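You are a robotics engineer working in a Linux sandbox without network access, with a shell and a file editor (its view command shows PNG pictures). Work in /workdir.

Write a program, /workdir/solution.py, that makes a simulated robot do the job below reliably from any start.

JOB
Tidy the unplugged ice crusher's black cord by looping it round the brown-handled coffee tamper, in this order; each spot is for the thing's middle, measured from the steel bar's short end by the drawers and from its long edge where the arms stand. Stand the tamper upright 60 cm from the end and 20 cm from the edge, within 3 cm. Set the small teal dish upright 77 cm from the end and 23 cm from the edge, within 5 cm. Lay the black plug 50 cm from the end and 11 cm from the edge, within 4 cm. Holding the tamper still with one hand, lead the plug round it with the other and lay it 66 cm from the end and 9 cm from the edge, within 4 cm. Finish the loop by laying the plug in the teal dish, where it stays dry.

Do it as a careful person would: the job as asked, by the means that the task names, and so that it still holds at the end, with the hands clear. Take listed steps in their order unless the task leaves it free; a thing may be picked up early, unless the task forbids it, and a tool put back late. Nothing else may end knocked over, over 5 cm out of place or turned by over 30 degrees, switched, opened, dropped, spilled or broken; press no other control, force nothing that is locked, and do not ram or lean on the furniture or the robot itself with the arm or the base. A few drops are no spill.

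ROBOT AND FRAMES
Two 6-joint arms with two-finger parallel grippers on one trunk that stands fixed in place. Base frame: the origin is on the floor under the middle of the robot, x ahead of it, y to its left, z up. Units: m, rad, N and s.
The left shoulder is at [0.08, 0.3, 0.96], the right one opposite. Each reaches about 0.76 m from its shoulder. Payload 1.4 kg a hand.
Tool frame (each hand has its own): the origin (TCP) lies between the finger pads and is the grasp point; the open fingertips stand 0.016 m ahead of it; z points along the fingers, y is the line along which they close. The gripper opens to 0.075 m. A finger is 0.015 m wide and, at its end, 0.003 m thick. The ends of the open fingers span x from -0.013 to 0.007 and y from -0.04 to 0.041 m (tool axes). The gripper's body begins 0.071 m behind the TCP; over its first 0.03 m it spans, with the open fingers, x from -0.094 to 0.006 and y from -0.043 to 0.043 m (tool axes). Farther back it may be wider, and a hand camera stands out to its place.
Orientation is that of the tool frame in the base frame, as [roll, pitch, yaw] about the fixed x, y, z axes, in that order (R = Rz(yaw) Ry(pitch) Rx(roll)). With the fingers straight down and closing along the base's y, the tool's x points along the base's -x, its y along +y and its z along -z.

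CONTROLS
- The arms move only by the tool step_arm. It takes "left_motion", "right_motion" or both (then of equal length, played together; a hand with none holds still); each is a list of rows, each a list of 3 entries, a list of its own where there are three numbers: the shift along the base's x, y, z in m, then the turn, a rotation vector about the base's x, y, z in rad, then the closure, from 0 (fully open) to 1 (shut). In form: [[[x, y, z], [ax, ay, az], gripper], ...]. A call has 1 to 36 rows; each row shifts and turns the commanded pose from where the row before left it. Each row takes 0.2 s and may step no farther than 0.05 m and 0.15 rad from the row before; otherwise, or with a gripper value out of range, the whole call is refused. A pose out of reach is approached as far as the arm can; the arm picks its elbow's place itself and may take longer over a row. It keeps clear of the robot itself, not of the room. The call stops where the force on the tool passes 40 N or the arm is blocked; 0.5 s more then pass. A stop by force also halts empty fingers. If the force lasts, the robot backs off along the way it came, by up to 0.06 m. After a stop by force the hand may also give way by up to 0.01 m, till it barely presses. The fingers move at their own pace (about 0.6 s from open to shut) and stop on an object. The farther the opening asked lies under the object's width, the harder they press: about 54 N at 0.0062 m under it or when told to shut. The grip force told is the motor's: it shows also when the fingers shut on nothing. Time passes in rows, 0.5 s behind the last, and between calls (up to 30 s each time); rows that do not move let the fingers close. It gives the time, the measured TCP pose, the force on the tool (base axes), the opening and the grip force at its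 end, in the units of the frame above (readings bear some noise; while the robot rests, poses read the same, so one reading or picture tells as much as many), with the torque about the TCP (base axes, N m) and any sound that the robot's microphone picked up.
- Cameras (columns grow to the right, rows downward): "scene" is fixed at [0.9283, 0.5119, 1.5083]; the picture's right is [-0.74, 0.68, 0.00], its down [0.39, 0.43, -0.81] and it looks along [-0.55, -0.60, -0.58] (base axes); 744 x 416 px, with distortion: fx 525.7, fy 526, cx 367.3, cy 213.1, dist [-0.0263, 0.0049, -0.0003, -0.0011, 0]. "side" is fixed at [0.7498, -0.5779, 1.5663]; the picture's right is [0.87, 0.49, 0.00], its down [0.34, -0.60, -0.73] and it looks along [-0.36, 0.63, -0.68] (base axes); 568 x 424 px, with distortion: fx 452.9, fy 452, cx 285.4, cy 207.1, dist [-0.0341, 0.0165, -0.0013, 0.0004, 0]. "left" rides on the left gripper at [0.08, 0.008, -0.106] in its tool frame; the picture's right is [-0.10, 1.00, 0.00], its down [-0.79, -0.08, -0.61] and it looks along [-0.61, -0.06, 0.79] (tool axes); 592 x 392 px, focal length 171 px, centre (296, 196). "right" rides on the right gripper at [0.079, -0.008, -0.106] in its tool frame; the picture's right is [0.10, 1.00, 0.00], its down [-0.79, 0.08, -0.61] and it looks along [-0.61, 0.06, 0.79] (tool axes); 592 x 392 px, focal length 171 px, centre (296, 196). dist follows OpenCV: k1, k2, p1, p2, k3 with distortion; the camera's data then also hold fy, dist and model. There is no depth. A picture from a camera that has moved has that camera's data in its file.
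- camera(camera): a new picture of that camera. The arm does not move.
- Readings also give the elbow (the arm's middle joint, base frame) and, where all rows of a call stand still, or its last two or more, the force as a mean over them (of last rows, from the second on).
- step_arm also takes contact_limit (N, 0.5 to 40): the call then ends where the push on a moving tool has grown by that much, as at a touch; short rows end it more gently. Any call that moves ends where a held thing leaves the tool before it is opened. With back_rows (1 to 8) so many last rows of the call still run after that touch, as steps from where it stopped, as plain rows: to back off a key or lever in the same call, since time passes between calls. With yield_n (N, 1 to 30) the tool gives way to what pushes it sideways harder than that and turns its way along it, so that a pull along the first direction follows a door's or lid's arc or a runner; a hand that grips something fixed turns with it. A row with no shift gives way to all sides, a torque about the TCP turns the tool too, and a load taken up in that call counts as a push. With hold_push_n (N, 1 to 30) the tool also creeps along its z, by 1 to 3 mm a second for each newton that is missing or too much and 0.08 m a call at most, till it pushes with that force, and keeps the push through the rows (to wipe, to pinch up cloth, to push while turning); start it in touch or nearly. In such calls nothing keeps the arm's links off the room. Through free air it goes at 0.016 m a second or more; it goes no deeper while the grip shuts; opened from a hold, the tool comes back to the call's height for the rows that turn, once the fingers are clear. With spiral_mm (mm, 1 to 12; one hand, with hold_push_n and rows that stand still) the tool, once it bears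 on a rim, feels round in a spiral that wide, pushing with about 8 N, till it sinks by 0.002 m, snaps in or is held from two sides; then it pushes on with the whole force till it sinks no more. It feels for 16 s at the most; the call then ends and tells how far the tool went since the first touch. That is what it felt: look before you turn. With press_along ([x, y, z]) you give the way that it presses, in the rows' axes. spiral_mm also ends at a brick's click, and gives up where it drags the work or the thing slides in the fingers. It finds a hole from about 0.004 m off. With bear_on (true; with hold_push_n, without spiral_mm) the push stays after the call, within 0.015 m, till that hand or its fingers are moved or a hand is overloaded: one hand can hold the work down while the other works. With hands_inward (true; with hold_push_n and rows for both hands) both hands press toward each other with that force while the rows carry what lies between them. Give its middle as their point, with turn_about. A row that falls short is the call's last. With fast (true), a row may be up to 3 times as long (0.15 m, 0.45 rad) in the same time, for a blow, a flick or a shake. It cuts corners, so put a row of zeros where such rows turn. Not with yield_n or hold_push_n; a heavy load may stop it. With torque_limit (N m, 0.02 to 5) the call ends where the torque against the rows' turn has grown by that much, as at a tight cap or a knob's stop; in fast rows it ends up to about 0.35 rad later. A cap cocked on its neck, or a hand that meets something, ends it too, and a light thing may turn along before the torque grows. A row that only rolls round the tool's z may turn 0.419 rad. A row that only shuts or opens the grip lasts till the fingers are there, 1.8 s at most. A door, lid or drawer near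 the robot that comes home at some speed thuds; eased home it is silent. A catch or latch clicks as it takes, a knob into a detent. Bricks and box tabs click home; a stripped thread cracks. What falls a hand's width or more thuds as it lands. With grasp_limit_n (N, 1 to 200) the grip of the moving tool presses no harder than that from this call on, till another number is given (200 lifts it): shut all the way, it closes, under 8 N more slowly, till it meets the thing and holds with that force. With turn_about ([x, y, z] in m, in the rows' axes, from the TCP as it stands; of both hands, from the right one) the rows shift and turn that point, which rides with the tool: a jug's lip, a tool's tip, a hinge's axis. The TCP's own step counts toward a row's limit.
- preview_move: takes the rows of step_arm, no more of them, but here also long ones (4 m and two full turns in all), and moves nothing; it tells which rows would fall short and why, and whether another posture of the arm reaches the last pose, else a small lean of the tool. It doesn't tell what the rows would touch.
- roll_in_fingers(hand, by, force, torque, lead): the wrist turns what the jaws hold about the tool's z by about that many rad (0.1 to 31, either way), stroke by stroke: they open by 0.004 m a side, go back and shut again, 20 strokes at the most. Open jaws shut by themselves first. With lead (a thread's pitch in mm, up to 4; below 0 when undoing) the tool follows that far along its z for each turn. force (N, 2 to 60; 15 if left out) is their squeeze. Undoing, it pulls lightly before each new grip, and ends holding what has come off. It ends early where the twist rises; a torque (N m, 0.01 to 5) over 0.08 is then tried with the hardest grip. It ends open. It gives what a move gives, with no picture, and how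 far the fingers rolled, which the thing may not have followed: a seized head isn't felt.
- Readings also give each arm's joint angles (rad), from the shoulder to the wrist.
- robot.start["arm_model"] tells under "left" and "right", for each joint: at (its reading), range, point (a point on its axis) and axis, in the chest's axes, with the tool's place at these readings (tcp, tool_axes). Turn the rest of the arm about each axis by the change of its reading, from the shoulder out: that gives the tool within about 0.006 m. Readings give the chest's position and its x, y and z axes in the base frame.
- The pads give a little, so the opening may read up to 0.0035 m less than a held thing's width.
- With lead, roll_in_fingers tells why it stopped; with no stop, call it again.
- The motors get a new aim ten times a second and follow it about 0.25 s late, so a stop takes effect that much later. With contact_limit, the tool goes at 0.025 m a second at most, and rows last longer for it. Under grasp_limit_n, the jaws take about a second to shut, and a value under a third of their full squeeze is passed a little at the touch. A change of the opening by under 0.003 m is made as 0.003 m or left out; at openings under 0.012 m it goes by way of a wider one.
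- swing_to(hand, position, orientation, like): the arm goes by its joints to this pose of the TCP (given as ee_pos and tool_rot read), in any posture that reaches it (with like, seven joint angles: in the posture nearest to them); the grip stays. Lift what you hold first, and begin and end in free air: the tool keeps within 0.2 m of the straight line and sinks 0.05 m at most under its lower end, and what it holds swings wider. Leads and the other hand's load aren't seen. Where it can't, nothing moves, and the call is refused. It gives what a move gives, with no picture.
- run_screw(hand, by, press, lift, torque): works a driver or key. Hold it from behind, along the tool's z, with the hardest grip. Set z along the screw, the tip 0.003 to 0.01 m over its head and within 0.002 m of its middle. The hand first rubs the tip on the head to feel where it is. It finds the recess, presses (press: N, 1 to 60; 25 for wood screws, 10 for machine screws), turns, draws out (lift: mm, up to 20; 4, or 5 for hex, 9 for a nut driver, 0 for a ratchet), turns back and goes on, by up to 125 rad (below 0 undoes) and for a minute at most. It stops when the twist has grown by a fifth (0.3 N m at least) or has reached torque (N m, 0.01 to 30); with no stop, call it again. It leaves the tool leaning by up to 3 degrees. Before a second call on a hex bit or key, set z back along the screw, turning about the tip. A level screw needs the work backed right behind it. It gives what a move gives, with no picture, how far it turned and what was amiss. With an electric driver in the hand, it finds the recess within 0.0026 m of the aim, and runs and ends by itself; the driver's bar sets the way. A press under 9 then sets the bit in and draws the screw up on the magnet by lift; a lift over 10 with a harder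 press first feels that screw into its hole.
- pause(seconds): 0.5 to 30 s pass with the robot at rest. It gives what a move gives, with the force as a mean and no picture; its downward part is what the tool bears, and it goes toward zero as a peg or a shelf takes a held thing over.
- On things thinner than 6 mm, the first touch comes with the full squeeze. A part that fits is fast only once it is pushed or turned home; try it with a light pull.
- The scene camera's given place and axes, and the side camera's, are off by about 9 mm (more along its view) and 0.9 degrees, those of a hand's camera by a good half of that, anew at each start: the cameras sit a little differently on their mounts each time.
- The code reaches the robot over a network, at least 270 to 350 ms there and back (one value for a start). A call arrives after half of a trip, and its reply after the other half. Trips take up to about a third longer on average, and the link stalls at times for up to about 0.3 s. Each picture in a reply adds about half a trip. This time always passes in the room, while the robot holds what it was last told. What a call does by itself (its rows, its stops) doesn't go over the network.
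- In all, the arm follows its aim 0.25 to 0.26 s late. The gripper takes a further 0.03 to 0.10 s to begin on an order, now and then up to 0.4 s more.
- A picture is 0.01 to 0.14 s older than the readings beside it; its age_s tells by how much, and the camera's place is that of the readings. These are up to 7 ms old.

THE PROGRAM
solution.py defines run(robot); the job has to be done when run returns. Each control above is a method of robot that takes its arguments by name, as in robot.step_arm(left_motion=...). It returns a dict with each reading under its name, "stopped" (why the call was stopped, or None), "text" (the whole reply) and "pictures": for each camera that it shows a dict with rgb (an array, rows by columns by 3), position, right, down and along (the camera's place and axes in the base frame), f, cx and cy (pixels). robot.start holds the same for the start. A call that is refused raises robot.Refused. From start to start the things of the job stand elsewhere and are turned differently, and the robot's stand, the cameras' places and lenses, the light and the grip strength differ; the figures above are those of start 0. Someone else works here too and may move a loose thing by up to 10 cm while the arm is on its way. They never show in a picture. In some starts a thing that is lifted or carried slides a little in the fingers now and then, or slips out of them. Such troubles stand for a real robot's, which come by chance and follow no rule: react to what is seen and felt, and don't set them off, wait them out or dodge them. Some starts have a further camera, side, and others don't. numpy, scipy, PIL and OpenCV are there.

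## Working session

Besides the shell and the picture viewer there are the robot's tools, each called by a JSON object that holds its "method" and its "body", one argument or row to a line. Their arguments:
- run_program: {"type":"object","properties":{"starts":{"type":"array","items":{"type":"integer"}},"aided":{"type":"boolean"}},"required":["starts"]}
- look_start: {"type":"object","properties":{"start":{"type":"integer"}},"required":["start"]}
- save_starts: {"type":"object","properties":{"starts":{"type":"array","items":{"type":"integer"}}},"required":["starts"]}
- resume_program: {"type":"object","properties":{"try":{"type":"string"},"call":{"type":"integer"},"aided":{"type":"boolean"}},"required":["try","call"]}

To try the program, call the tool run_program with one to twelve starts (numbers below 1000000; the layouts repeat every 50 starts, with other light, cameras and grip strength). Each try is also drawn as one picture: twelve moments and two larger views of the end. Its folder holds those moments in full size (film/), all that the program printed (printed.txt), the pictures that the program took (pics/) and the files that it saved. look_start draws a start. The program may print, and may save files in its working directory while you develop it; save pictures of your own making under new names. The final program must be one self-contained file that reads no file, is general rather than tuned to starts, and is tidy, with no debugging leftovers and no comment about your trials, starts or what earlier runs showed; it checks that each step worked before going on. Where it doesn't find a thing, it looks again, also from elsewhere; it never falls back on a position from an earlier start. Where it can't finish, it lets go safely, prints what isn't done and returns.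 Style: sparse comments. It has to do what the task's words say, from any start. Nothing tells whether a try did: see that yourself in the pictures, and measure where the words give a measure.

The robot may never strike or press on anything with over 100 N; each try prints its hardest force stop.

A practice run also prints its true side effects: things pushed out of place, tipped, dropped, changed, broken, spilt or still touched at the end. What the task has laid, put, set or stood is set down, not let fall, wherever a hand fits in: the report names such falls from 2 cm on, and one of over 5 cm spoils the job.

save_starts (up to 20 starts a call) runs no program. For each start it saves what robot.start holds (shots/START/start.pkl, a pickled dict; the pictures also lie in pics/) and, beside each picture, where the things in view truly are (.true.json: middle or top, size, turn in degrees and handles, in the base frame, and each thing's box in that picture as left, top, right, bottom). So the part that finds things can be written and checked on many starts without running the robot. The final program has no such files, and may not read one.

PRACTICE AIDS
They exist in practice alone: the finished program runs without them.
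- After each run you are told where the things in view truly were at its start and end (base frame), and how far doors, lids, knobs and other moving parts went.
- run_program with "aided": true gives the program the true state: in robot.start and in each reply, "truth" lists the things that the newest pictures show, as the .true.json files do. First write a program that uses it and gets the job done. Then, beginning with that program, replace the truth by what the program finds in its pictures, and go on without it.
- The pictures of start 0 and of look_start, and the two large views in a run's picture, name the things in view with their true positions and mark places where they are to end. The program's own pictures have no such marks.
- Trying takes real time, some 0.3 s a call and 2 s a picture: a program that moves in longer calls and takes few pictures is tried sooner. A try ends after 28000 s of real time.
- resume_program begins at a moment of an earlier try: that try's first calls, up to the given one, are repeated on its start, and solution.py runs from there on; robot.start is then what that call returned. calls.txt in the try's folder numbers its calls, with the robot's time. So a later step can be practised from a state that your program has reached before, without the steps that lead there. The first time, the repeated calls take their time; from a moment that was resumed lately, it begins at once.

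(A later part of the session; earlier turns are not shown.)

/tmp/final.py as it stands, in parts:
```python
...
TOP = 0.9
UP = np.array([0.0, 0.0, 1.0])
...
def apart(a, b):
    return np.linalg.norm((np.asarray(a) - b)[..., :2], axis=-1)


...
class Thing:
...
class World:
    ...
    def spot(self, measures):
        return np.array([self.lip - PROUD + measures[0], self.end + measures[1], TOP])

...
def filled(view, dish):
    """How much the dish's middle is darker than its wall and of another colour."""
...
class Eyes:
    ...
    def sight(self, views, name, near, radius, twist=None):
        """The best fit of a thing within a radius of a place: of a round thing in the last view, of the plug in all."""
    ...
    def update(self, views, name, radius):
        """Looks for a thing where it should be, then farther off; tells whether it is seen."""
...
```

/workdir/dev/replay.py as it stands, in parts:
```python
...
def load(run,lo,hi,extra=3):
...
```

```bash
cd /workdir && cat src/f_eyes.py
```

```text
# ---------------------------------------------------------------- finding things

def lathe(*profile):
    ring = heading(np.radians(np.arange(0, 360, 15)))
    rings = [(radius * ring + z * UP) / 1000 for z, radius in profile]
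    return [np.vstack(pair) for pair in zip(rings, rings[1:])]


# The outlines of each round thing, as heights and radii in mm.
SHAPES = {"tamper": [lathe((13, 13), (40, 10), (69, 18.6), (88, 11)), lathe((0, 27.5), (13, 27.5))],
          "dish": [lathe((0, 29), (36, 45)), lathe((35.9, 45), (36, 45))],
          "jigger": [lathe((0, 21.5), (31, 12), (86, 24))]}
# How much redder than the top round it each one shows.
TINTS = {"tamper": (-0.3, 0.3), "dish": (-1.0, -0.15), "jigger": (0.25, 1.0)}
PLUG_BOX, PLUG_BEVEL = np.array([0.0143, 0.0164, 0.0086]), 0.003
PLUG_TURNS = Rotation.from_euler("ZXY", grid(np.arange(0, 360, 30), [-80, -55, -28, 0, 25], np.arange(0, 360, 30)), degrees=True).as_matrix()
# The straight edges of the crusher, from the middle of its front's foot.
CRUSHER_EDGES = np.array([[(0, -85, z), (0, 85, z)] for z in (2, 16, 150, 230)]
                         + [[(0, y, z), (0, y, z + 120)] for y in (-89, 89) for z in (20, 160)]
                         + [[(5, y, z), (190, y, z)] for y in (-90, 90) for z in (2, 14)]) / 1000


def around(at, radius, step):
    places = at + grid(*[np.arange(-radius, radius + step / 2, step)] * 2, [0])
    return places[apart(places, at) < radius + step]


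def bar_edge(view, edges, starts, along):
    """The last of these parallel lines on the bar's top that is an edge."""
    fit, clear = view.straightness(starts[:, None] + np.linspace(0, 1, 120)[:, None] * along, edges)
    fit = (fit * clear).sum(1) / np.maximum(clear.sum(1), 40)
    peaks = np.flatnonzero((fit == ndimage.maximum_filter1d(fit, 7)) & (fit > np.maximum(0.7 * ndimage.maximum_filter1d(fit, 61), 0.31)))
    return starts[max(peaks[peaks > peaks[-1] - 9], key=fit.__getitem__)] if len(peaks) else None


def find_crusher(views, places):
    points = np.linspace(CRUSHER_EDGES[:, 0], CRUSHER_EDGES[:, 1], 10, axis=1)

    def scores(places, yaw, fields):
        fits = [view.straightness(places[:, None, None] + points @ yawed(yaw).T, edges) for view, edges in zip(views, fields)]
        return sum((fit * clear).sum((1, 2)) for fit, clear in fits) / (sum(clear.sum((1, 2)) for _, clear in fits) + 40)

    near = around(places[scores(places, 0.0, [view.blurred(1.2) for view in views]).argmax()], 0.015, 0.002)
    fits = np.array([scores(near, yaw, [view.edges for view in views]) for yaw in np.radians(np.arange(-12, 13, 2))])
    return near[fits.max(0).argmax()], fits.max()


class Outline:
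    """A shape's outlines in a view, pinned at its distance so that they can be tried at places near by."""

    def __init__(self, view, shape, at, axes=np.eye(3), count=72):
        shape = [[part @ axes.T + at for part in parts] for parts in shape]
        pixels, normals, lengths = zip(*(view.outline(parts, count // (1 + k)) for k, parts in enumerate(shape)))
        normals, middle = np.vstack(normals), np.concatenate(shape[0]).mean(0) - view.origin
        rays = view.rays(np.vstack(pixels) - 0.35 * normals)
        self.view, self.features = view, np.hstack([0.6 * doubled(normals), 0.4 * normals])
        self.points = view.origin + rays * (middle @ middle / (rays @ middle))[:, None] - at
        self.length = lengths[0] / view.scale(at)

    def fit(self, places, edges):
        pixels = self.view.project(places[:, None] + self.points)
        clear = self.view.sample(self.view.clear, pixels)
        fit = np.einsum("pnk,nk->pn", self.view.sample(edges, pixels), self.features)
        return (fit * clear).sum(1) / np.maximum(clear.sum(1), 0.85 * len(self.points))


def sighted(view, at, across, deep, count):
    """Places round a point, spread across the line of sight and along it."""
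    ray = unit(at - view.origin)
    side = unit(np.cross(ray, view.axes[1]))
    steps = grid(*[np.linspace(-across, across, count)] * 2, [-deep, 0, deep])
    return at + steps @ np.array([side, np.cross(ray, side), ray])


def redness(view, points):
    shade = view.sample(view.shade, view.project(points))
    return np.median(shade[:, 0] - shade[:, 1])


def find_round(view, name, places, step):
    """The best fit of a round thing's shape and colour at these places."""
    soft, scores = view.blurred(np.clip(0.002 * view.scale(places.mean(0)), 1, 2.5)), np.zeros(len(places))
    cells = np.floor(places / (14 * step)) @ [1, 1000, 0]
    for cell in np.unique(cells):
        inside = cells == cell
        scores[inside] = Outline(view, SHAPES[name], places[inside].mean(0), count=48).fit(places[inside], soft)
    found = []
    for _ in range(5):
        at = places[scores.argmax()]
        scores[apart(places, at) < 0.02] = -1
        for across, edges in ((0.005, soft), (0.002, soft), (0.002, view.edges), (0.001, view.edges)):
            near = sighted(view, at, across, 1.5 * across, 7)
            fit = Outline(view, SHAPES[name], at).fit(near, edges) - 0.012 * ((near[:, 2] - TOP) / 0.003) ** 2
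            at = near[fit.argmax()]
        ring = heading(np.radians(np.arange(0, 360, 20)))
        inner = 0.03 * ring + 0.034 * UP if name == "dish" else np.outer(np.linspace(0.04, 0.075, 9), UP)
        tint = redness(view, at + inner) - redness(view, at + 0.075 * ring)
        found.append((fit.max() - max(TINTS[name][0] - tint, tint - TINTS[name][1], 0), at))
    return max(found, key=lambda option: option[0])


class PlugModel:
    """The plug as rods: its body's bevelled edges, its pins, and the sleeve and cord that leave along -y."""

    def __init__(self):
        rods = []
        for along in range(3):
            for signs in grid([-1, 1], [-1, 1]):
                faces = np.delete(np.eye(3), along, 0) * signs[:, None]
                rods.append((faces.sum(0) * PLUG_BOX, np.eye(3)[along], PLUG_BOX[along] + 0.001, PLUG_BEVEL, faces, 4, 1, 1))
        for side in (-1, 1):
            faces = np.zeros((2, 3))
            rods += [((x, 0, -0.022), side * UP, 0.009, 0.002, faces, 3, 1, 0) for x in (-0.0095, 0.0095)]
            rods += [((0, y, 0), (0, side, 0), 0.006, radius, faces, 2, 1, 1) for y, radius in ((-0.027, 0.0052), (-0.04, 0.0035))]
        points = [(middle + np.multiply(along, half * (2 * k + 1 - count) / count), along, radius, faces, weight * 2 * half / count, dark)
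                  for middle, along, half, radius, faces, count, weight, dark in rods for k in range(count)]
        self.points, self.along, self.radii, self.faces, self.weights, self.dark = map(np.array, zip(*points))
        self.body = self.faces.any((1, 2))

    @staticmethod
    def height(axes):
        """The height of its middle when it rests in these attitudes."""
        up = axes[..., 2, :]
        return np.maximum(np.abs(up) @ PLUG_BOX + PLUG_BEVEL, 0.031 * up[..., 2] + 0.0105 * np.abs(up[..., 0]))

    def template(self, view, middles, axes):
        """Pixels on its edges in these poses, what the picture should show there, and their weights."""
        rays = unit(self.points - np.einsum("hij,hi->hj", axes, view.origin - middles)[:, None])
        normals = np.cross(self.along, rays)
        seen = np.linalg.norm(normals, axis=-1)
        outward = self.faces.sum(1)
        normals *= np.where((normals * outward).sum(-1) < 0, -1, 1)[..., None] / np.maximum(seen, 1e-6)[..., None]
        facing = (np.einsum("nfk,hnk->hnf", self.faces, rays) < 0).sum(-1)
        points = self.points + np.where((facing == 2)[..., None], 0.7 * outward, normals) * self.radii[:, None]
        ends = (np.array([-1, 1])[:, None, None, None] * (PLUG_BOX + 0.002) - points) / np.where(rays == 0, 1e-9, rays)
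        enters, leaves = ends.min(0).max(-1), ends.max(0).min(-1)
        shown = np.where(self.body, facing == 1, enters > leaves) * 1.0
        inner = np.where(self.body, 0.45 * (facing == 2), 0.6 * ((enters < leaves) & (enters > 0)))
        placed = middles[:, None] + points @ axes.transpose(0, 2, 1)
        pixels = view.project(placed)
        across = unit((view.project(placed + 0.001 * self.along @ axes.transpose(0, 2, 1)) - pixels)[..., ::-1] * [-1, 1])
        across *= np.sign((across * (view.project(placed + 0.001 * normals @ axes.transpose(0, 2, 1)) - pixels)).sum(-1))[..., None]
        dark, weights = (0.4 * shown * self.dark)[..., None], self.weights * seen * (shown + inner)
        weights /= weights.sum(1, keepdims=True) ** 0.5 * 0.2 ** 0.5
        return pixels - 1.1 * dark * across, np.concatenate([(1 - dark) * doubled(across), dark * across], -1) * weights[..., None]


PLUG = PlugModel()


def blobs(view, edges, centres):
    """How much the picture shows a dark spot of the plug's size at these points."""
    sight = unit(centres - view.origin)
    side = unit(np.cross(sight, view.axes[1]))
    ring = heading(np.radians(np.arange(0, 360, 18)))[:, :2] @ np.stack([side, np.cross(sight, side)], 1)
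    spokes = view.project(centres[:, None, None] + np.linspace(0.012, 0.028, 7)[:, None, None] * ring[:, None])
    uphill = (view.sample(edges, spokes)[..., 2:] * unit(spokes[:, -1:] - spokes[:, :1])).sum(-1).max(1)
    return np.sqrt(np.maximum(uphill, 0)).mean(1)


def rough_poses(view, edges, centre, floor):
    """For each of the plug's attitudes, its best middle near the line of sight to a point, and the fit there."""
    pixels, features = PLUG.template(view, np.tile(centre, (len(PLUG_TURNS), 1)), PLUG_TURNS)
    rays = sighted(view, centre, 0.009, 0, 7)[::3] - view.origin
    stretch = np.clip((floor + PLUG.height(PLUG_TURNS)[:, None] - view.origin[2]) / np.minimum(rays[:, 2], -0.01), 0.7, 1.5)
    pixels = view.project(view.origin + rays)[:, None] + (pixels - view.project(centre))[:, None] / stretch[..., None, None]
    fits = np.einsum("hsnk,hnk->hs", view.sample(edges, pixels), features)
    pick = fits.argmax(1)
    return view.origin + stretch[np.arange(len(pick)), pick, None] * rays[pick], fits.max(1)


def find_plug(views, places, lip, twist):
    """The best fit of the plug near these places in all views together: its score, its middle and its axes."""
    centres, floor = places + 0.025 * UP, places[0, 2]
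    soft = [view.blurred(np.clip(0.0016 * view.scale(centres.mean(0)), 0.8, 2.5)) for view in views]
    sharp = [view.blurred(0.5) for view in views]
    clear = [cv2.GaussianBlur(view.clear, (0, 0), 0.014 * view.scale(centres.mean(0))) for view in views]

    def pooled(values, middles):
        shown = np.array([view.sample(share, view.project(middles)) for view, share in zip(views, clear)])
        return sum(values) / np.maximum(shown.sum(0), min(len(views), 1.25)) - 0.15 * (1 - shown.max(0)) * (len(views) > 1)

    def likely(middles, axes):
        gap = (middles[:, 2] - PLUG.height(axes) - floor) / (0.012 if floor > TOP else 0.003)
        odds = -0.022 * np.log1p(gap ** 2) - 0.004 * np.minimum(gap, 0) ** 2 + 0.05 * (np.clip(axes[:, 2, 2], -0.2, 0.7) - 0.7)
        odds -= 0.1 * np.clip((lip + 0.012 - middles[:, 0]) / 0.015, 0, 1)
        return odds if twist is None else odds - 0.012 * np.minimum(wrap(bearing(-axes[..., 1]) - twist) ** 2 / 0.3, 4)

    def score(middles, axes, fields):
        templates = [PLUG.template(view, middles, axes) for view in views]
        fits = [(view.sample(edges, pixels) * features).sum((1, 2)) for view, edges, (pixels, features) in zip(views, fields, templates)]
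        return pooled(fits, middles) + likely(middles, axes)

    spots = pooled([blobs(view, edges, centres) for view, edges in zip(views, soft)], centres)
    sight = unit(centres - views[-1].origin) * np.linalg.norm(centres.mean(0) - views[-1].origin)
    tries, best = [], spots.max()
    while len(tries) < 4 + min(len(places) // 1200, 8) and spots.max() >= 0.7 * best:
        tries.append(centres[spots.argmax()])
        spots[np.linalg.norm(sight - sight[spots.argmax()], axis=1) < 0.016] = -1
    options = []
    for centre in tries:
        poses = []
        for view, edges in zip(views, soft):
            middles, fits = rough_poses(view, edges, centre, floor)
            order = np.argsort(-fits - likely(middles, PLUG_TURNS))[:40]
            poses.append((middles[order], PLUG_TURNS[order]))
        middles, axes = map(np.concatenate, zip(*poses))
        order = np.argsort(-score(middles, axes, soft))[:max(48 // len(tries), 8)]
        options.append((middles[order], axes[order]))
    middles, axes = map(np.concatenate, zip(*options))
    scores, rng = np.zeros(len(axes)), np.random.default_rng(0)
    for keep, spread, fields in ((len(axes), 1.0, soft), (20, 0.7, soft), (10, 0.5, sharp), (4, 0.25, sharp)):
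        order = np.argsort(-scores)[:keep]
        middles, axes = middles[order], axes[order]
        for _ in range(5):
            steps = spread * rng.normal(size=(keep, 30, 7)) * (rng.random((keep, 30, 7)) < 0.5) * (np.arange(30) > 0)[:, None]
            deeper = 0.04 * steps[..., 3:4] * (middles - views[rng.integers(len(views))].origin)[:, None]
            tried = (middles[:, None] + 0.0015 * steps[..., :3] + deeper).reshape(-1, 3)
            turned = (turn(0.15 * steps[..., 4:]) @ axes[:, None]).reshape(-1, 3, 3)
            fits = score(tried, turned, fields)
            pick = fits.reshape(keep, 30).argmax(1) + 30 * np.arange(keep)
            scores, middles, axes = fits[pick], tried[pick], turned[pick]
    return scores.max(), middles[scores.argmax()], axes[scores.argmax()]


def darker(view, points, along):
    """How much these points look like a dark cord that runs this way, from about 0 to 1."""
    across = np.cross(along, unit(points - view.origin))
    pixels = view.project(points)
    aside = view.project(points + 0.0065 * unit(across)) - pixels
    aside *= np.maximum(2.6 / np.maximum(np.linalg.norm(aside, axis=-1, keepdims=True), 0.1), 1)
    middle, *sides = view.sample(view.shade[..., 1], np.array([pixels, pixels + aside, pixels - aside]))
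    depth, clear = np.minimum(*sides) - middle, view.sample(view.clear, pixels)
    seen = np.maximum(depth / (np.abs(depth) + 0.1), -0.2) * np.minimum(1.4 * np.linalg.norm(across, axis=-1), 1)
    return clear * seen + (1 - clear) * 0.25


def grow_cord(views, anchor, points, ways, scores, outlook):
    """The likeliest chain of links from any of these beginnings, back to front; `outlook` rates where a link leads."""
    step, bends = CORD / LINKS, grid([-0.55, -0.33, -0.15, 0, 0.15, 0.33, 0.55], [-0.55, -0.25, 0, 0.25, 0.55])
    history = [(np.zeros(len(ways), int), points)]
    for left in step * np.arange(LINKS)[::-1]:
        side = unit(np.cross(UP, ways + 1e-6))
        turned = unit(ways[:, None] + bends @ np.stack([side, np.cross(ways, side)], 1))
        turned[..., 2] = np.maximum(turned[..., 2], np.minimum(TOP + 0.0035 - points[:, 2:], 0) / step)
        came, turned = np.repeat(np.arange(len(ways)), len(bends)), unit(turned.reshape(-1, 3))
        ends = points[came] + step * turned
        gains = np.mean([darker(view, ends - share * step * turned, turned) for view in views for share in (0, 0.5)], 0)
< truncated lines 251-271 >
......, 2]
    return np.vstack([grow_cord(views, anchor, plug + RELIEF * ways, ways, 20 * np.minimum(ways @ sleeve, 0.8), outlook), plug])


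def trace_out(views, anchor):
    """The cord's likeliest course from the crusher to wherever it ends."""
    def outlook(ends, ways, left):
        return -40 * np.maximum(ends[:, 0] - anchor[0] + min(CORD - left, 0.02), 0) * (np.abs(ends[:, 1] - anchor[1] - 0.07) < 0.11)
    seeds = grid([-0.008, 0, 0.008], np.linspace(-0.016, 0.016, 9), np.linspace(-0.008, 0.008, 5), [-1], *[[-0.4, 0, 0.4]] * 2)
    course = grow_cord(views, anchor, anchor + seeds[:, :3], unit(seeds[:, 3:]), np.zeros(len(seeds)), outlook)[::-1]
    return np.vstack([course, course[-1] + RELIEF * unit(course[-1] - course[-2])])


def borne_out(views, course):
    """How well the pictures show the weakest third of a course."""
    points, shifts = course[:-1], grid(*[np.linspace(-0.004, 0.004, 5)] * 2)
    along = unit(np.gradient(points, axis=0))
    doubled_back = ((distance.cdist(points, points) < 0.01) & (along @ along.T < -0.7)).any(1)
    seen = [darker(view, points + (shifts @ view.axes[:2])[:, None], along) * ~doubled_back for view in views]
    return np.sort(ndimage.uniform_filter1d(seen, 7).max(1).mean(0))[:LINKS // 3 + 1].mean()


def filled(view, dish):
    """How much the dish's middle is darker than its wall and of another colour."""
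    ring = heading(np.radians(np.arange(0, 360, 10)))
    middle, wall, top = (view.sample(view.shade, view.project(points + 0.03 * UP))
                         for points in (around(dish, 0.026, 0.002), dish + 0.033 * ring, dish + 0.063 * ring))
    limit = 0.45 * np.percentile(wall[:, 0] - wall[:, 1], 30) + 0.55 * np.median(top[:, 0] - top[:, 1])
    return np.median(wall[:, 1]) - np.percentile(middle[:, 1], 8) + np.mean(middle[:, 0] - middle[:, 1] > limit)


# The scores from which a fit counts.
SURE = {"tamper": 0.25, "dish": 0.22, "jigger": 0.3, "plug": 0.3, "crusher": 0.12, "cord": 0.39, "loop": 0.29,
        "overhang": 0.55, "edge": 0.45}
BALL = unit(grid(*[[-1.0, 0, 1]] * 3))


class Eyes:
    def __init__(self, rig, plan):
        self.rig, self.plan, self.world, self.things = rig, plan, plan.world, plan.world.things
        self.cameras = {arm: Camera(arm, rig.robot.start["pictures"][side]) for side, arm in rig.arms.items()}
        self.glimpse, self.cord_end = np.zeros(3), None
        LOG("start", None, 0, rig.robot.start)  #DEV

    def view(self, arm):
        view = self.cameras[arm].view(self.rig.picture(arm.side))
        mate = self.rig.arms[SIDES[arm.side == "left"]]
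        for centre, radius in zip(*mate.balls(*mate.pose, mate.width)):
            view.hide(centre + 0.85 * radius * BALL)
        KEEP(view, arm)  #DEV
        return view

    def without(self, view, names):
        view = copy.copy(view)
        view.clear = view.clear.copy()
        for name in self.things.keys() & names:
            for part in sum(SHAPES[name], []):
                view.hide(part + self.things[name].at)
        return view

    def vantage(self, arm, points, far, had=()):
        """A pose from which the hand's camera looks steeply down on these points, apart from the views it has had."""
        at, camera = points.mean(0), self.cameras[arm]
        swing, steep = np.radians(grid(np.arange(-80, 81, 16), np.arange(8, 66, 7))).T
        tilt, lean, roll = np.radians(grid(np.arange(4, 61, 8), (-24, 0, 24), np.arange(-100, 101, 20))).T
        lens = at - far * pointing(bearing(at - arm.base) + swing, steep)[..., 2]
        R = yawed(bearing(lens - arm.base))[:, None] @ (pointing(0.0, tilt) @ turn(np.outer(lean, [1, 0, 0])) @ yawed(roll))
        p = lens[:, None] - apply(R, camera.blank.origin)
        cost = 2.5 * steep ** 2 + 30 * np.maximum(lens[:, 0] - self.world.crusher[0] + 0.08, 0)
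        for view in had:
            cost += 2 * np.exp(-(np.linalg.norm(lens - view.origin, axis=1) / (0.28 * far)) ** 2)
        mate = self.rig.arms[SIDES[arm.side == "left"]]
        centres, radii = mate.balls(*mate.pose, mate.width)
        line_of_sight = np.linspace(at, lens, 12, axis=1).reshape(-1, 3)
        cost += 60 * np.maximum(0.03 - (distance.cdist(line_of_sight, centres) - radii).min(1).reshape(-1, 12).min(1), 0)
        cost = cost[:, None] + 0.12 * roll ** 2 + lean ** 2 + 60 * np.maximum(TOP + 0.11 - p[..., 2], 0)
        live = (arm.joints(p, R)[1] > 0) & (cost < cost.min() + 8)
        p, R, cost = p[live], R[live], cost[live]
        cost += 22 * (1 - camera.blank.sample(camera.blank.clear, camera.blank.project((points - p[:, None]) @ R)).mean(1))
        order = np.argsort(cost)[:2500]
        p, R, cost = p[order], R[order], cost[order] + self.plan.strain(arm, p[order], R[order], OPEN)
        if cost.min(initial=np.inf) < 9 or far > 0.6:
            return p[cost.argmin()], R[cost.argmin()]
        return self.vantage(arm, points, far + 0.05, had)

    def places(self, view, near, radius):
        """Places on the bar within a radius that this view looks down on, and their spacing."""
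        step = np.clip(0.011 * np.linalg.norm(near - view.origin), 0.0025, 0.005)
        places = around(near, radius, step)
        return places[(places[:, 0] > self.world.lip - 0.01) & (self.world.off_crusher(places) > 0.012)
                      & (unit(places - view.origin)[:, 2] < -0.33)
                      & (np.abs(view.project(places + 0.025 * UP) - view.centre) < view.centre).all(1)], step

    def branch(self, twist, near):
        """A twist near the expected one; a cord that has been pulled straight holds no full turn."""
        near = -1.2 if self.world.straightened else 1.4 if near is None else near
        return near + wrap(twist - near)

    def sight(self, views, name, near, radius, twist=None):
        """The best fit of a thing within a radius of a place: of a round thing in the last view, of the plug in all."""
        view = views[-1]
        places, step = self.places(view, near, radius)
        if name == "plug" and near[2] <= TOP:
            places = places[(apart(places, self.things["dish"].at) > 0.04) & (apart(places, self.things["tamper"].at) > 0.04)
                            & (places[:, 0] < self.world.anchor[0] + 0.08)]
        if not len(places):
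            return Thing(name, near, 0.0)
        if name != "plug":
            score, at = find_round(view, name, places, step)
            return Thing(name, np.r_[at[:2] - 0.0025 * unit(at - view.origin)[:2], TOP], score)
        score, middle, axes = find_plug([self.without(view, {"tamper", "jigger"}) for view in views], places, self.world.lip, twist)
        middle = middle - 0.002 * unit(middle - view.origin)
        score -= 0.06 * (self.world.off_crusher(middle) < 0.07 and middle[1] > self.world.anchor[1] + 0.02)
        twist = self.branch(bearing(-axes[:, 1]), twist)
        foot = max(middle[2] - PLUG.height(axes), TOP) if near[2] > TOP else TOP
        return Thing(name, np.r_[middle[:2] - 0.0095 * axes[:2, 2], foot], score + 0.08 * (len(views) > 1), middle, axes, twist)

    def update(self, views, name, radius):
        """Looks for a thing where it should be, then farther off; tells whether it is seen."""
        old = self.things[name]
        found = self.sight(views, name, old.at, 0.035, old.twist)
        found.score += 0.05 * (apart(found.at, old.at) < 0.014)
        if found.score < SURE[name] + 0.08:
            afar = self.sight(views, name, old.at, radius, old.twist)
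            afar.score -= 0.04 * (apart(afar.at, old.at) > 0.04) + 0.04 * (apart(afar.at, old.at) > 0.12)
            found = max(found, afar, key=lambda thing: thing.score)
        SAW(found, old)  #DEV
        if found.score > SURE[name]:
            self.things[name] = found
            if name == "plug" and apart(found.at, old.at) > 0.025:
                self.world.cord = None
        return found.score > SURE[name]

    def survey(self, views, corner):
        """Finds the bar's edges and what stands on it in a view from each hand and one of its corner; names what is missing."""
        world = self.world
        lips = [bar_edge(view, view.edges, grid(np.arange(0.2, 0.62, 0.001), [view.origin[1] - 0.3], [TOP]), [0, 0.6, 0])
                for view in views + [corner]]
        NOTE("lips", lips)  #DEV
        lips = np.array([lip[0] for lip in lips if lip is not None])
        agreeing = (np.abs(lips[:, None] - lips) < 0.015).sum(1) > 1
        if not agreeing.any():
            return "bar's long edge"
        world.lip = lips[agreeing].mean()
        end = bar_edge(corner, edge_field(corner.shade), grid([world.lip + 0.02], np.arange(-1, -0.3, 0.001), [TOP]), [0.4, 0, 0])
        if end is None:
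            return "bar's short end"
        world.end = end[1]
        if _TRUTH: NOTE("edges err", (1000 * (np.array([world.lip + 0.36, world.end + 1.143]) - _TRUTH["steel bar top"]["top"][:2])).round())  #DEV
        crusher, score = find_crusher(views, world.spot((0, 0)) + grid(np.arange(0.1, 0.55, 0.005), np.arange(0.2, 1.1, 0.005), [0]))
        if score < SURE["crusher"]:
            return "ice crusher"
        world.crusher = crusher
        for name in SHAPES:
            for view in views:
                found = self.sight([view], name, np.r_[world.lip + 0.1, view.origin[1], TOP], 0.42)
                if found.score > (self.things[name].score if name in self.things else SURE[name]):
                    self.things[name] = found
            if name in self.things: SAW(self.things[name], None)  #DEV
        return next((name for name in SHAPES if name not in self.things), None)

    def follow_cord(self, views, radius):
        """Finds the plug and the cord's course to it; tells whether the pictures bear them out."""
        world, first = self.world, "plug" not in self.things
        world.cord = None
        if first:
            plug = self.sight(views, "plug", np.r_[world.anchor[:2], TOP], CORD + 0.05)
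            SAW(plug, None)  #DEV
            if plug.score < SURE["plug"]:
                return False
        elif self.update(views, "plug", radius):
            plug = self.things["plug"]
        else:
            return False
        masked = [self.without(view, SHAPES) for view in views]
        course = trace_cord(masked, plug.middle, world.anchor, -plug.axes[:, 1])
        support = borne_out(masked, course)
        if support < SURE["cord"] + 0.15:
            other = trace_cord(masked, plug.middle, world.anchor)
            NOTE("sleeve", round(support, 2), round(np.degrees(winding(course))), "free", round(borne_out(masked, other), 2), round(np.degrees(winding(other))))  #DEV
            if borne_out(masked, other) > support + 0.06:
                course, support = other, borne_out(masked, other)
        twist = self.branch(winding(course), winding(course))
        NOTE("cord", round(support, 2), round(np.degrees(twist)), "plug", round(np.degrees(plug.twist)))  #DEV
        SAW(plug, None, course)  #DEV
        if support > 0.2 + 2 * max(0.38 - plug.score, 0) or np.linalg.norm(plug.middle - self.glimpse) < 0.012:
            self.things["plug"] = plug
        self.glimpse = plug.middle
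        overrules = not first and abs(twist - plug.twist) > np.pi
        agrees = abs(wrap(plug.twist - twist)) < 0.8
        if support < SURE["cord"] + 0.04 * overrules or not -3 - 1.6 * agrees < twist < 6.8:
            return False
        if not agrees:
            plug = self.sight(views, "plug", plug.at, 0.015, twist)
        plug.twist = self.branch(plug.twist, twist)
        self.things["plug"], world.cord = plug, course
        return True

    def overhanging(self, views):
        """The cord's course, made straight, if it runs out over the bar's edge."""
        world, views = self.world, [self.without(view, SHAPES) for view in views]
        crossings = grid([world.lip], world.anchor[1] + np.arange(-0.3, 0.3, 0.002), [TOP + 0.0035])
        ways = heading(np.radians(np.arange(-48, 49, 4)))[:, None]
        points = crossings[:, None, None] + np.linspace(0.008, 0.08, 12)[:, None] * ways
        seen = np.array([darker(view, points, ways) for view in views])
        fits = np.minimum(seen[..., :4].mean(-1), seen.mean(-1))
        agreed = ndimage.maximum_filter1d(fits, 5, axis=1).min(0)
        i, j = np.unravel_index((agreed + 0.1 * fits[-1]).argmax(), agreed.shape)
        NOTE("overhang", agreed[i, j], world.measures(crossings[i]))  #DEV
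        if agreed[i, j] < SURE["overhang"]:
            return None
        inner = points[i, j, -1]
        rest = CORD * (LINKS + 1) / LINKS - np.linalg.norm(inner - world.anchor)
        return spaced(np.array([world.anchor, inner, inner - rest * ways[j, 0]]), LINKS + 2)

    def at_edge(self, views):
        """Notes where the cord seems to end; gives its course if that is the bar's edge, where the plug hardly shows."""
        views = [self.without(view, SHAPES) for view in views]
        course = trace_out(views, self.world.anchor)
        self.cord_end = np.r_[np.clip(course[-1, 0], self.world.lip + 0.03, self.world.anchor[0]), course[-1, 1], TOP]
        NOTE("out", borne_out(views, course), self.world.measures(course[-1]))  #DEV
        return course if course[-1, 0] < self.world.lip + 0.03 and borne_out(views, course) > SURE["edge"] else None

    def on_rim(self, views):
        """Whether the plug sits on the dish's rim; if so, it is noted there."""
        dish = self.things["dish"].at
        plug = self.sight(views, "plug", dish + 0.015 * UP, 0.045, -2.0)
        SAW(plug, None)  #DEV
        if plug.score < SURE["plug"] + 0.045 or apart(plug.at, dish) + 2 * max(plug.middle[2] - TOP - 0.036, 0) < 0.034:
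            return False
        self.things["plug"] = plug
        return True

    def in_dish(self, views):
        """Whether something dark lies in the dish, and the cord runs in over its rim."""
        dish, views = self.things["dish"].at, [self.without(view, SHAPES) for view in views]
        course = trace_cord(views, dish + 0.025 * UP, self.world.anchor)
        self.world.cord = None
        near, along = np.abs(apart(course, dish) - 0.068) < 0.023, unit(np.gradient(course, axis=0))
        rim = np.mean([darker(view, course[near], along[near]) for view in views])
        inside = np.mean([filled(view, dish) for view in views])
        NOTE("rim", rim, "inside", inside, "support", borne_out(views, course))  #DEV
        return inside > 0.66 and rim + min(inside, 0.9) > 1.05

    def follow_loop(self, views):
        """Traces the cord to the dish, and notes its course if the pictures bear it out."""
        views = [self.without(view, SHAPES) for view in views]
        course = trace_cord(views, self.things["dish"].at + 0.025 * UP, self.world.anchor)
        NOTE("loop support", borne_out(views, course)); SAW(self.things["dish"], None, course)  #DEV
        self.world.cord = course if borne_out(views, course) > SURE["loop"] else None
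```

```bash
cd /workdir && cat src/c_arm.py; cat dev/replay.py; cat /tmp/t.py; cat dev/ed.py; ls runs | tail -30; ls shots | wc -l
```

```text
# ---------------------------------------------------------------- arms

FINGER_BALLS = np.array([(-0.003, 0.002, 0.008, 0.008), (-0.008, 0.005, -0.012, 0.013),
                         (-0.014, 0.011, -0.038, 0.02), (-0.012, 0.016, -0.06, 0.02),
                         (-0.045, 0.01, -0.058, 0.02), (-0.075, 0.01, -0.066, 0.017)])
HAND_BALLS = np.array([(x, y, -0.088, 0.027) for x in (-0.018, -0.07) for y in (-0.025, 0.025)]
                      + [(-0.044, 0, -0.125, 0.036), (-0.044, 0, -0.166, 0.045), (0.015, 0, -0.12, 0.013),
                         (0.045, 0, -0.12, 0.013), (0.086, -0.01, -0.114, 0.02), (0.086, 0.01, -0.114, 0.02)])
TIPS = 4


class Arm:
    """Kinematics in true poses, which differ from the readings by a bias in each joint."""

    def __init__(self, side, model, chest, read):
        used = [i for i, axis in enumerate(model["axis"]) if any(axis)]
        self.side = side
        self.at, self.limits = np.array(model["at"])[used], np.array(model["range"])[used]
        self.points, self.axes = np.array(model["point"])[used] + chest, unit(np.array(model["axis"])[used])
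        self.tcp = np.array(model["tcp"]) + chest
        self.tool = Rotation.from_matrix(np.transpose(model["tool_axes"])).as_matrix()
        at, axes = self.points, self.axes
        wrist = at[5] + axes[5] * ((at[4] - at[5]) @ axes[5])
        self.base, self.wrist = at[0], (wrist - self.tcp) @ self.tool
        self.links = np.linalg.norm([at[2] - at[1], at[3] - at[2], wrist - at[3]], axis=1)
        self.signs = np.sign([axes[0, 2], -1, -1, -1, axes[4] @ np.cross(self.tool[:, 2], axes[1]),
                              axes[5] @ self.tool[:, 2]])
        self.zero = self._chain(self.tcp, self.tool)[0]
        self.bias, self.drift, self.offset = np.zeros(6), np.zeros(3), np.zeros(3)
        self.read, self.width, self.closure, self.held = read, OPEN, 0.0, 0.0
        self.rest = self.joints(*self.outward(0.3, 0, TOP, 0))[0]

    def _chain(self, p, R):
        wrist, along = p + R @ self.wrist, R[..., 2]
        out = unit((wrist - self.base) * [1, 1, 0])
        across = np.cross(UP, out)
        sideways = (along * across).sum(-1)
        down = unit(along - sideways[..., None] * across)
        knuckle = wrist - self.links[2] * down
        shoulder = np.r_[self.base[:2], self.points[1, 2]] + apart(self.points[1], self.base) * out
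        run, rise = ((knuckle - shoulder) * out).sum(-1), (knuckle - shoulder)[..., 2]
        span, (a, b) = np.hypot(run, rise), self.links[:2]
        upper = np.arctan2(rise, run) + np.arccos(np.clip((a * a + span ** 2 - b * b) / (2 * a * span), -1, 1))
        bend = -np.arccos(np.clip((span ** 2 - a * a - b * b) / (2 * a * b), -1, 1))
        back = np.cross(across, down)
        angles = np.stack([np.arctan2(out[..., 1], out[..., 0]), upper, bend,
                           np.arctan2(down[..., 2], (down * out).sum(-1)) - upper - bend,
                           np.arcsin(np.clip(sideways, -1, 1)),
                           np.arctan2(-(R[..., 1] * back).sum(-1), (R[..., 0] * back).sum(-1))], -1)
        elbow = shoulder + a * (np.cos(upper)[..., None] * out + np.sin(upper)[..., None] * UP)
        return angles, a + b - span, elbow, knuckle, wrist - 0.065 * back

    def _reach(self, q):
        p, R = self.tcp, self.tool
        for i in reversed(range(6)):
            step = turn(np.multiply.outer(q[..., i] - self.at[i], self.axes[i]))
            p, R = self.points[i] + apply(step, p - self.points[i]), step @ R
        return p, R

    def _angles(self, p, R):
        angles, slack = self._chain(p, R)[:2]
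        middle = self.limits.mean(1)
        return middle + wrap(self.at + self.signs * (angles - self.zero) - middle), slack

    def _error(self, q):
        (p, R), (true_p, true_R) = self._reach(q), self.pose_at(q)
        return true_p - p, true_R @ np.swapaxes(R, -1, -2)

    def set_bias(self, bias):
        """The readings give the tool's place rightly in the posture of rest, whatever the bias."""
        self.bias, self.drift = bias, self._reach(self.rest + bias)[0] - self._reach(self.rest)[0] + self.offset

    def joint_axes(self):
        R = self._reach(self._angles(*self.read)[0] + 1e-3 * np.eye(7, 6))[1]
        return Rotation.from_matrix(R[:6] @ R[6].T).as_rotvec() / 1e-3

    def to_read(self, p, R):
        shift, skew = self._error(self.joints(p, R)[0])
        return p - shift, np.swapaxes(skew, -1, -2) @ R

    @property
    def pose(self):
        shift, skew = self._error(self._angles(*self.read)[0])
        return self.read[0] + shift, skew @ self.read[1]

    def joints(self, p, R):
        """Joint angles, and the room left to the limits of reach in metres (negative: out of reach)."""
        q, slack = self._angles(p + self.drift, R)
        q = q - self.bias
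        room = np.minimum(q - self.limits[:, 0], self.limits[:, 1] - q).min(-1)
        return q, np.minimum(slack - 0.005, 0.08 * (room - 0.08))

    def pose_at(self, q):
        p, R = self._reach(q + self.bias)
        return p - self.drift, R

    @property
    def holds(self):
        return self.width > 0.4 * self.held

    def balls(self, p, R, width):
        """Balls that cover hand and forearm, the fingertips first."""
        fingers = np.repeat(FINGER_BALLS + [0, width / 2, 0, 0], 2, 0)
        fingers[::2, 1] *= -1
        hand = np.vstack([fingers, HAND_BALLS])
        elbow, knuckle, motor = (joint - self.drift for joint in self._chain(p + self.drift, R)[2:])
        limb = np.stack([motor] + [knuckle + t * (elbow - knuckle) for t in np.linspace(0, 1, 5)], -2)
        centres = np.concatenate([p[..., None, :] + np.einsum("...ij,nj->...ni", R, hand[:, :3]), limb], -2)
        return centres, np.r_[hand[:, 3], 0.045, np.full(5, 0.05)]

    def leant(self, p, R, margin=0.0):
        """These tool axes, leant outward as far as it takes to reach a point."""
        options = turn(np.outer(np.arange(0, 0.5, 0.1), unit(np.cross(p - self.base, UP)))) @ R
        return options[np.minimum(self.joints(np.tile(p, (len(options), 1)), options)[1], margin).argmax()]

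    def outward(self, reach, azimuth, z, tilt):
        azimuth = np.radians(azimuth)
        return np.r_[self.base[:2], z] + reach * heading(azimuth), pointing(azimuth, np.radians(tilt))

import sys,glob,re,json,pickle,types
sys.path.insert(0,'/tmp')
from final import *
from PIL import Image
def load(run,lo,hi,extra=3):
    n=int(run.split('start')[-1]);r='/workdir/runs/'+run
    start=pickle.load(open(f'/workdir/shots/{n}/start.pkl','rb'))
    job=Job(types.SimpleNamespace(start=start))
    mounts={}
    for s,arm in job.rig.arms.items():
        v=View(start['pictures'][s]);p,R=arm.read;mounts[s]=((v.origin-p)@R,v.axes@R)
    ps=sorted(p for p in glob.glob(r+'/pics/*.png') if re.search(r'_(left|right)\.png',p))[2:]
    calls=[int(l.split()[0]) for l in open(r+'/calls.txt') if 'camera' in l]
    views={}
    for i,(p,c) in enumerate(zip(ps,calls)):
        if not (i<extra or lo<=c<=hi): continue
        s=re.search('left|right',p.split('/')[-1])[0];arm=job.rig.arms[s]
        j=json.load(open(p[:-4]+'.json'));j['rgb']=np.asarray(Image.open(p).convert('RGB'))
        A=np.array([j['right'],j['down'],j['along']]);R=Rotation.from_matrix(A.T@mounts[s][1]).as_matrix()
        arm.read=(np.array(j['position'])-R@mounts[s][0],R)
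        views[c]=job.eyes.cameras[arm].view(j)
    bar=json.load(open('/workdir/dev/bars.json'))[str(n%50)]
    w=job.world;w.lip=bar[0]-.36;w.end=bar[1]-1.143;w.crusher=np.array([bar[0]-.06,bar[1]-.55,TOP]);w.straightened=True
    return job,views
import sys;sys.path.insert(0,'/workdir/dev')
from replay import *
job,V=load('061_start466',560,650)
pickle.dump(V,open('/tmp/v466.pkl','wb'))
e=job.eyes;T=job.things
T['tamper']=Thing('tamper',np.array([.612,-.137,TOP]));T['dish']=Thing('dish',np.array([.62,.016,TOP]))
print(e.update([V[633]],'dish',.04),T['dish'].at,T['dish'].score)
for pair in ((633,635),(638,640),(640,642),(645,647),(647,649),(633,635,645)):
    vs=[V[k] for k in pair];d=T['dish'].at
    for h in (0.015,0.03):
        p=e.sight(vs,'plug',d+h*UP,.045,-2.0)
        print(pair,h,round(p.score,3),p.middle.round(3),(apart(p.at,d)+2*max(p.middle[2]-TOP-.036,0)).round(3),p.axes[:,2].round(2))
    print('  filled',[round(filled(v,d),2) for v in vs],e.in_dish(vs))
def sub(f,a,b,n=1):
    s=open('/workdir/src/'+f).read();assert s.count(a)==n,(f,a,s.count(a));open('/workdir/src/'+f,'w').write(s.replace(a,b))
def cut(f,a,b,new):
    s=open('/workdir/src/'+f).read();i=s.index(a);j=s.index(b,i) if b else len(s);open('/workdir/src/'+f,'w').write(s[:i]+new+s[j:])
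058_start405
058_start406
058_start407
058_start408
058_start409
059_start404
059_start406
059_start412
059_start416
059_start429
059_start446
059_start454
060_start404
060_start406
060_start412
060_start416
060_start429
060_start446
061_start460
061_start461
061_start462
061_start463
061_start464
061_start465
061_start466
061_start467
061_start468
061_start469
061_start470
061_start471
62
```

```bash
cd /workdir && grep -n "def fingers" -A22 src/*.py; grep -n "release\b" src/b_world.py src/d_plan.py src/a_head.py; grep -n "class Thing" -A40 src/b_world.py; head -c 1500 runs/061_start462/calls.txt; cat runs/061_start462/printed.txt
```

```text
src/d_plan.py:431:    def fingers(self, arm, opening, force=200):
src/d_plan.py-432-        arm.closure = float(np.clip(1 - opening / OPEN, 0, 1))
src/d_plan.py-433-        self.send({arm: [[[0, 0, 0], [0, 0, 0], arm.closure]] * 3}, grasp_limit_n=force)
src/d_plan.py-434-
src/d_plan.py-435-    def picture(self, camera):
src/d_plan.py-436-        reply = self.robot.camera(camera=camera)
src/d_plan.py-437-        LOG("pic", camera, 0, reply)  #DEV
src/d_plan.py-438-        return reply["pictures"][camera]
src/d_plan.py-439-
src/b_world.py:31:        self.radius, self.height, self.held, self.release = SIZES[self.name]
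src/d_plan.py:194:        cost = (cost[order] + self.strain(arm, p[order], R[order], thing.release, touching)
src/d_plan.py:195:                + 0.3 * self.strain(arm, *backed_off(p[order], R[order]), thing.release, touching))
src/d_plan.py:244:            cost[live] += weight * self.strain(arm, *backed_off(p[live], R[live], back), plug.release, touching)
src/d_plan.py:324:        theirs, radii = mate.balls(p[live][::step], R[live][::step], plug.release)
20:class Thing:
21-    name: str
22-    at: np.ndarray
23-    score: float = 1.0
24-    middle: np.ndarray = None
25-    axes: np.ndarray = None
26-    twist: float = None
27-    bite: int = None
28-    kink: float = 0.0
29-
30-    def __post_init__(self):
31-        self.radius, self.height, self.held, self.release = SIZES[self.name]
32-
33-    @property
34-    def centre(self):
35-        return self.at if self.middle is None else self.middle
36-
37-    @property
38-    def righting(self):
39-        """The turn that brings the plug's sleeve down if it points upward, so that the cord stays low."""
40-        sleeve = -UP if self.bite else -self.axes[:, 1]
41-        return 1.4 * max(np.arcsin(sleeve[2]) - 0.2, 0) * unit(np.cross(UP, sleeve))
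42-
43-
44-@dataclass
45-class World:
46-    lip: float = 0.3
47-    end: float = None
48-    crusher: np.ndarray = None
49-    things: dict = field(default_factory=dict)
50-    cord: np.ndarray = None
51-    straightened: bool = False
52-    misses: list = field(default_factory=list)
53-
54-    def spot(self, measures):
55-        return np.array([self.lip - PROUD + measures[0], self.end + measures[1], TOP])
56-
57-    def measures(self, at):
58-        return (at - self.spot((0, 0)))[..., :2]
59-
60-    @property
1 1.5 s step_arm
2 2.9 s step_arm
3 4.8 s step_arm
4 6.7 s step_arm
5 7.0 s camera
6 7.7 s camera
7 11.7 s step_arm
8 12.1 s camera
9 20.7 s step_arm
10 21.1 s camera
11 25.8 s step_arm
12 26.1 s camera
13 28.9 s step_arm
14 29.2 s camera
15 39.0 s step_arm
16 41.5 s step_arm
17 44.9 s step_arm
18 45.2 s camera
19 47.0 s step_arm
20 48.7 s step_arm
21 50.2 s step_arm
22 51.3 s step_arm
23 53.1 s step_arm
24 54.5 s step_arm
25 59.5 s step_arm
26 60.8 s step_arm
27 62.2 s step_arm
28 63.3 s step_arm
29 65.0 s step_arm
30 67.1 s step_arm
31 68.6 s step_arm
32 69.0 s camera
33 71.7 s step_arm
34 75.9 s step_arm
35 76.2 s camera
36 78.5 s step_arm
37 80.2 s step_arm
38 81.7 s step_arm
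39 82.8 s step_arm
40 84.6 s step_arm
41 85.9 s step_arm
42 87.7 s step_arm
43 89.6 s step_arm
44 92.1 s step_arm
45 93.9 s step_arm
46 96.0 s step_arm
47 97.9 s step_arm
48 99.8 s step_arm
49 101.7 s step_arm
50 102.8 s step_arm
51 104.1 s step_arm
52 105.6 s step_arm
53 107.0 s step_arm
54 108.6 s step_arm
55 110.5 s step_arm
56 112.3 s step_arm
57 112.7 s camera
58 116.0 s step_arm
59 116.4 s camera
60 118.7 s step_arm
61 119.0 s camera
62 127.5 s step_arm
63 133.7 s step_arm
64 134.0 s camera
65 136.3 s step_arm
66 138.0 s step_arm
67 139.4 s step_arm
68 140.5 s step_arm
69 141.6 s step_arm
70 143.8 s step_arm
71 145.7 s step_arm
72 147.6 s step_arm
73 149.4 s step_arm
74 150.8 s step_arm
75 152.0 s step_arm
76 157.8 s step_arm
77 161.5 s step_arm
78 163.2 s step_arm
79 165.3 s step_arm
80 166.4 Done: stand the tamper; the tamper is 59.6 cm from the end and 20.4 cm from the edge
Done: set the dish; the dish is 78.2 cm from the end and 23.1 cm from the edge
Done: lay the plug on its first spot; the plug is 48.7 cm from the end and 12.1 cm from the edge
Done: lead it round the tamper; the plug is 66.5 cm from the end and 10.5 cm from the edge
Stopped: the dish is not to be seen where it can be taken
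Stopped: the dish was not found
Stopped: the dish was not found
Not done: finish the loop
```

{"method": "save_starts", "body": {
  "starts": [460,461,462,463,464,465,467,468,469,470,471]
}}

```text
shots/460: start.pkl, pics/000_scene.true.json, pics/000_right.true.json, pics/000_left.true.json, pics/000_side.true.json
shots/461: start.pkl, pics/000_scene.true.json, pics/000_right.true.json, pics/000_left.true.json, pics/000_side.true.json
shots/462: start.pkl, pics/000_scene.true.json, pics/000_right.true.json, pics/000_left.true.json, pics/000_side.true.json
shots/463: start.pkl, pics/000_scene.true.json, pics/000_right.true.json, pics/000_left.true.json, pics/000_side.true.json
shots/464: start.pkl, pics/000_scene.true.json, pics/000_right.true.json, pics/000_left.true.json, pics/000_side.true.json
shots/465: start.pkl, pics/000_scene.true.json, pics/000_right.true.json, pics/000_left.true.json, pics/000_side.true.json
shots/467: start.pkl, pics/000_scene.true.json, pics/000_right.true.json, pics/000_left.true.json, pics/000_side.true.json
shots/468: start.pkl, pics/000_scene.true.json, pics/000_right.true.json, pics/000_left.true.json, pics/000_side.true.json
shots/469: start.pkl, pics/000_scene.true.json, pics/000_right.true.json, pics/000_left.true.json, pics/000_side.true.json
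shots/470: start.pkl, pics/000_scene.true.json, pics/000_right.true.json, pics/000_left.true.json, pics/000_side.true.json
shots/471: start.pkl, pics/000_scene.true.json, pics/000_right.true.json, pics/000_left.true.json, pics/000_side.true.json
```

```bash
cd /workdir && cp -r src src_v14 && cp solution.py final_v14.py && cp solution.py /tmp/final.py && grep -n "SIZES" -A3 src/b_world.py | head -8; cat > /tmp/t2.py <<'EOF'
import sys;sys.path.insert(0,'/workdir/dev')
from replay import *
for n in sys.argv[1:]:
    run='061_start'+n;r='/workdir/runs/'+run
    ps=sorted(p for p in glob.glob(r+'/pics/*.png') if re.search(r'_(left|right)\.png',p))[2:]
    calls=[int(l.split()[0]) for l in open(r+'/calls.txt') if 'camera' in l]
    sides=''.join('L' if 'left' in p.split('/')[-1] else 'R' for p in ps)
    k=sides.rfind('LLRRR')
    job,V=load(run,calls[k],calls[k+1])
    e=job.eyes;T=job.things;w=job.world
    T['tamper']=Thing('tamper',w.spot((.2,.6)));T['dish']=Thing('dish',w.spot((.225,.778)))
    vs=[V[calls[k]],V[calls[k+1]]]
    e.update(vs[:1],'dish',.05);e.update(vs[:1],'tamper',.05);d=T['dish'].at
    p=e.sight(vs,'plug',d+.015*UP,.045,-2.0)
    print(n,sides[-14:],'dish',round(T['dish'].score,2),'plug',round(p.score,3),'z',round(p.middle[2]-TOP,3),'apart',apart(p.at,d).round(3),'m',(apart(p.at,d)+2*max(p.middle[2]-TOP-.036,0)).round(3),p.axes[:,2].round(2),'filled',[round(filled(v,d),2) for v in vs],flush=True)
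EOF
(timeout 200 python3 /tmp/t2.py 460 461 463 464 465 & timeout 200 python3 /tmp/t2.py 467 468 469 470 471; wait)
```

```text
5:SIZES = {"tamper": (0.0275, 0.088, 0.036, OPEN), "dish": (0.045, 0.037, 0.004, 0.035),
6-         "plug": (0.027, 0.045, 0.036, 0.06), "cord": (0.027, 0.045, 0.005, 0.04), "jigger": (0.04, 0.102, 0, 0)}
7-CRUSHER = np.array([0.25, 0.19, 0.32])
8-DISH_FLOOR = 0.007
--
31:        self.radius, self.height, self.held, self.release = SIZES[self.name]
32-
33-    @property
467 RRLRRLLLLLLRRR dish 0.43 plug 0.261 z 0.041 apart 0.01 m 0.019 [-0.04 -0.02  1.  ] filled [np.float64(1.05), np.float64(0.96)]
460 RRLRRLLLLLLRRR dish 0.38 plug 0.301 z 0.031 apart 0.028 m 0.028 [-0.93 -0.01  0.36] filled [np.float64(1.3), np.float64(1.22)]
468 RRLRRLLLLLLRRR dish 0.4 plug 0.335 z 0.044 apart 0.002 m 0.019 [ 0.43 -0.04  0.9 ] filled [np.float64(1.27), np.float64(1.39)]
461 RRLRRLLLLLLRRR dish 0.5 plug 0.306 z 0.045 apart 0.009 m 0.028 [ 0.5  -0.16  0.85] filled [np.float64(1.36), np.float64(1.56)]
469 LLLRRLLLLLLRRR dish 0.47 plug 0.329 z 0.038 apart 0.006 m 0.011 [-0.83  0.13  0.55] filled [np.float64(1.41), np.float64(1.36)]
463 RRLRRLLLLLLRRR dish 0.44 plug 0.325 z 0.046 apart 0.001 m 0.02 [ 0.34 -0.09  0.94] filled [np.float64(1.8), np.float64(1.67)]
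470 LRRRRLLLLLLRRR dish 0.33 plug 0.237 z 0.045 apart 0.04 m 0.058 [ 0.55 -0.04  0.83] filled [np.float64(1.09), np.float64(1.16)]
464 RRRLRRLLLLLRRR dish 0.44 plug 0.262 z 0.047 apart 0.034 m 0.055 [0.4  0.1  0.91] filled [np.float64(1.49), np.float64(1.35)]
471 RLLRRLLLLLLRRR dish 0.37 plug 0.256 z 0.036 apart 0.02 m 0.02 [-0.93  0.06  0.35] filled [np.float64(1.15), np.float64(1.07)]
465 RRLLLLLLLLLRRR dish 0.35 plug 0.276 z 0.036 apart 0.006 m 0.006 [-0.86  0.2   0.46] filled [np.float64(1.33), np.float64(1.01)]
```

{"method": "save_starts", "body": {
  "starts": [400,401,402,403,404,405,407,408,409]
}}

```text
shots/400: start.pkl, pics/000_scene.true.json, pics/000_right.true.json, pics/000_left.true.json, pics/000_side.true.json
shots/401: start.pkl, pics/000_scene.true.json, pics/000_right.true.json, pics/000_left.true.json, pics/000_side.true.json
shots/402: start.pkl, pics/000_scene.true.json, pics/000_right.true.json, pics/000_left.true.json, pics/000_side.true.json
shots/403: start.pkl, pics/000_scene.true.json, pics/000_right.true.json, pics/000_left.true.json, pics/000_side.true.json
shots/404: start.pkl, pics/000_scene.true.json, pics/000_right.true.json, pics/000_left.true.json, pics/000_side.true.json
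shots/405: start.pkl, pics/000_scene.true.json, pics/000_right.true.json, pics/000_left.true.json, pics/000_side.true.json
shots/407: start.pkl, pics/000_scene.true.json, pics/000_right.true.json, pics/000_left.true.json, pics/000_side.true.json
shots/408: start.pkl, pics/000_scene.true.json, pics/000_right.true.json, pics/000_left.true.json, pics/000_side.true.json
shots/409: start.pkl, pics/000_scene.true.json, pics/000_right.true.json, pics/000_left.true.json, pics/000_side.true.json
```

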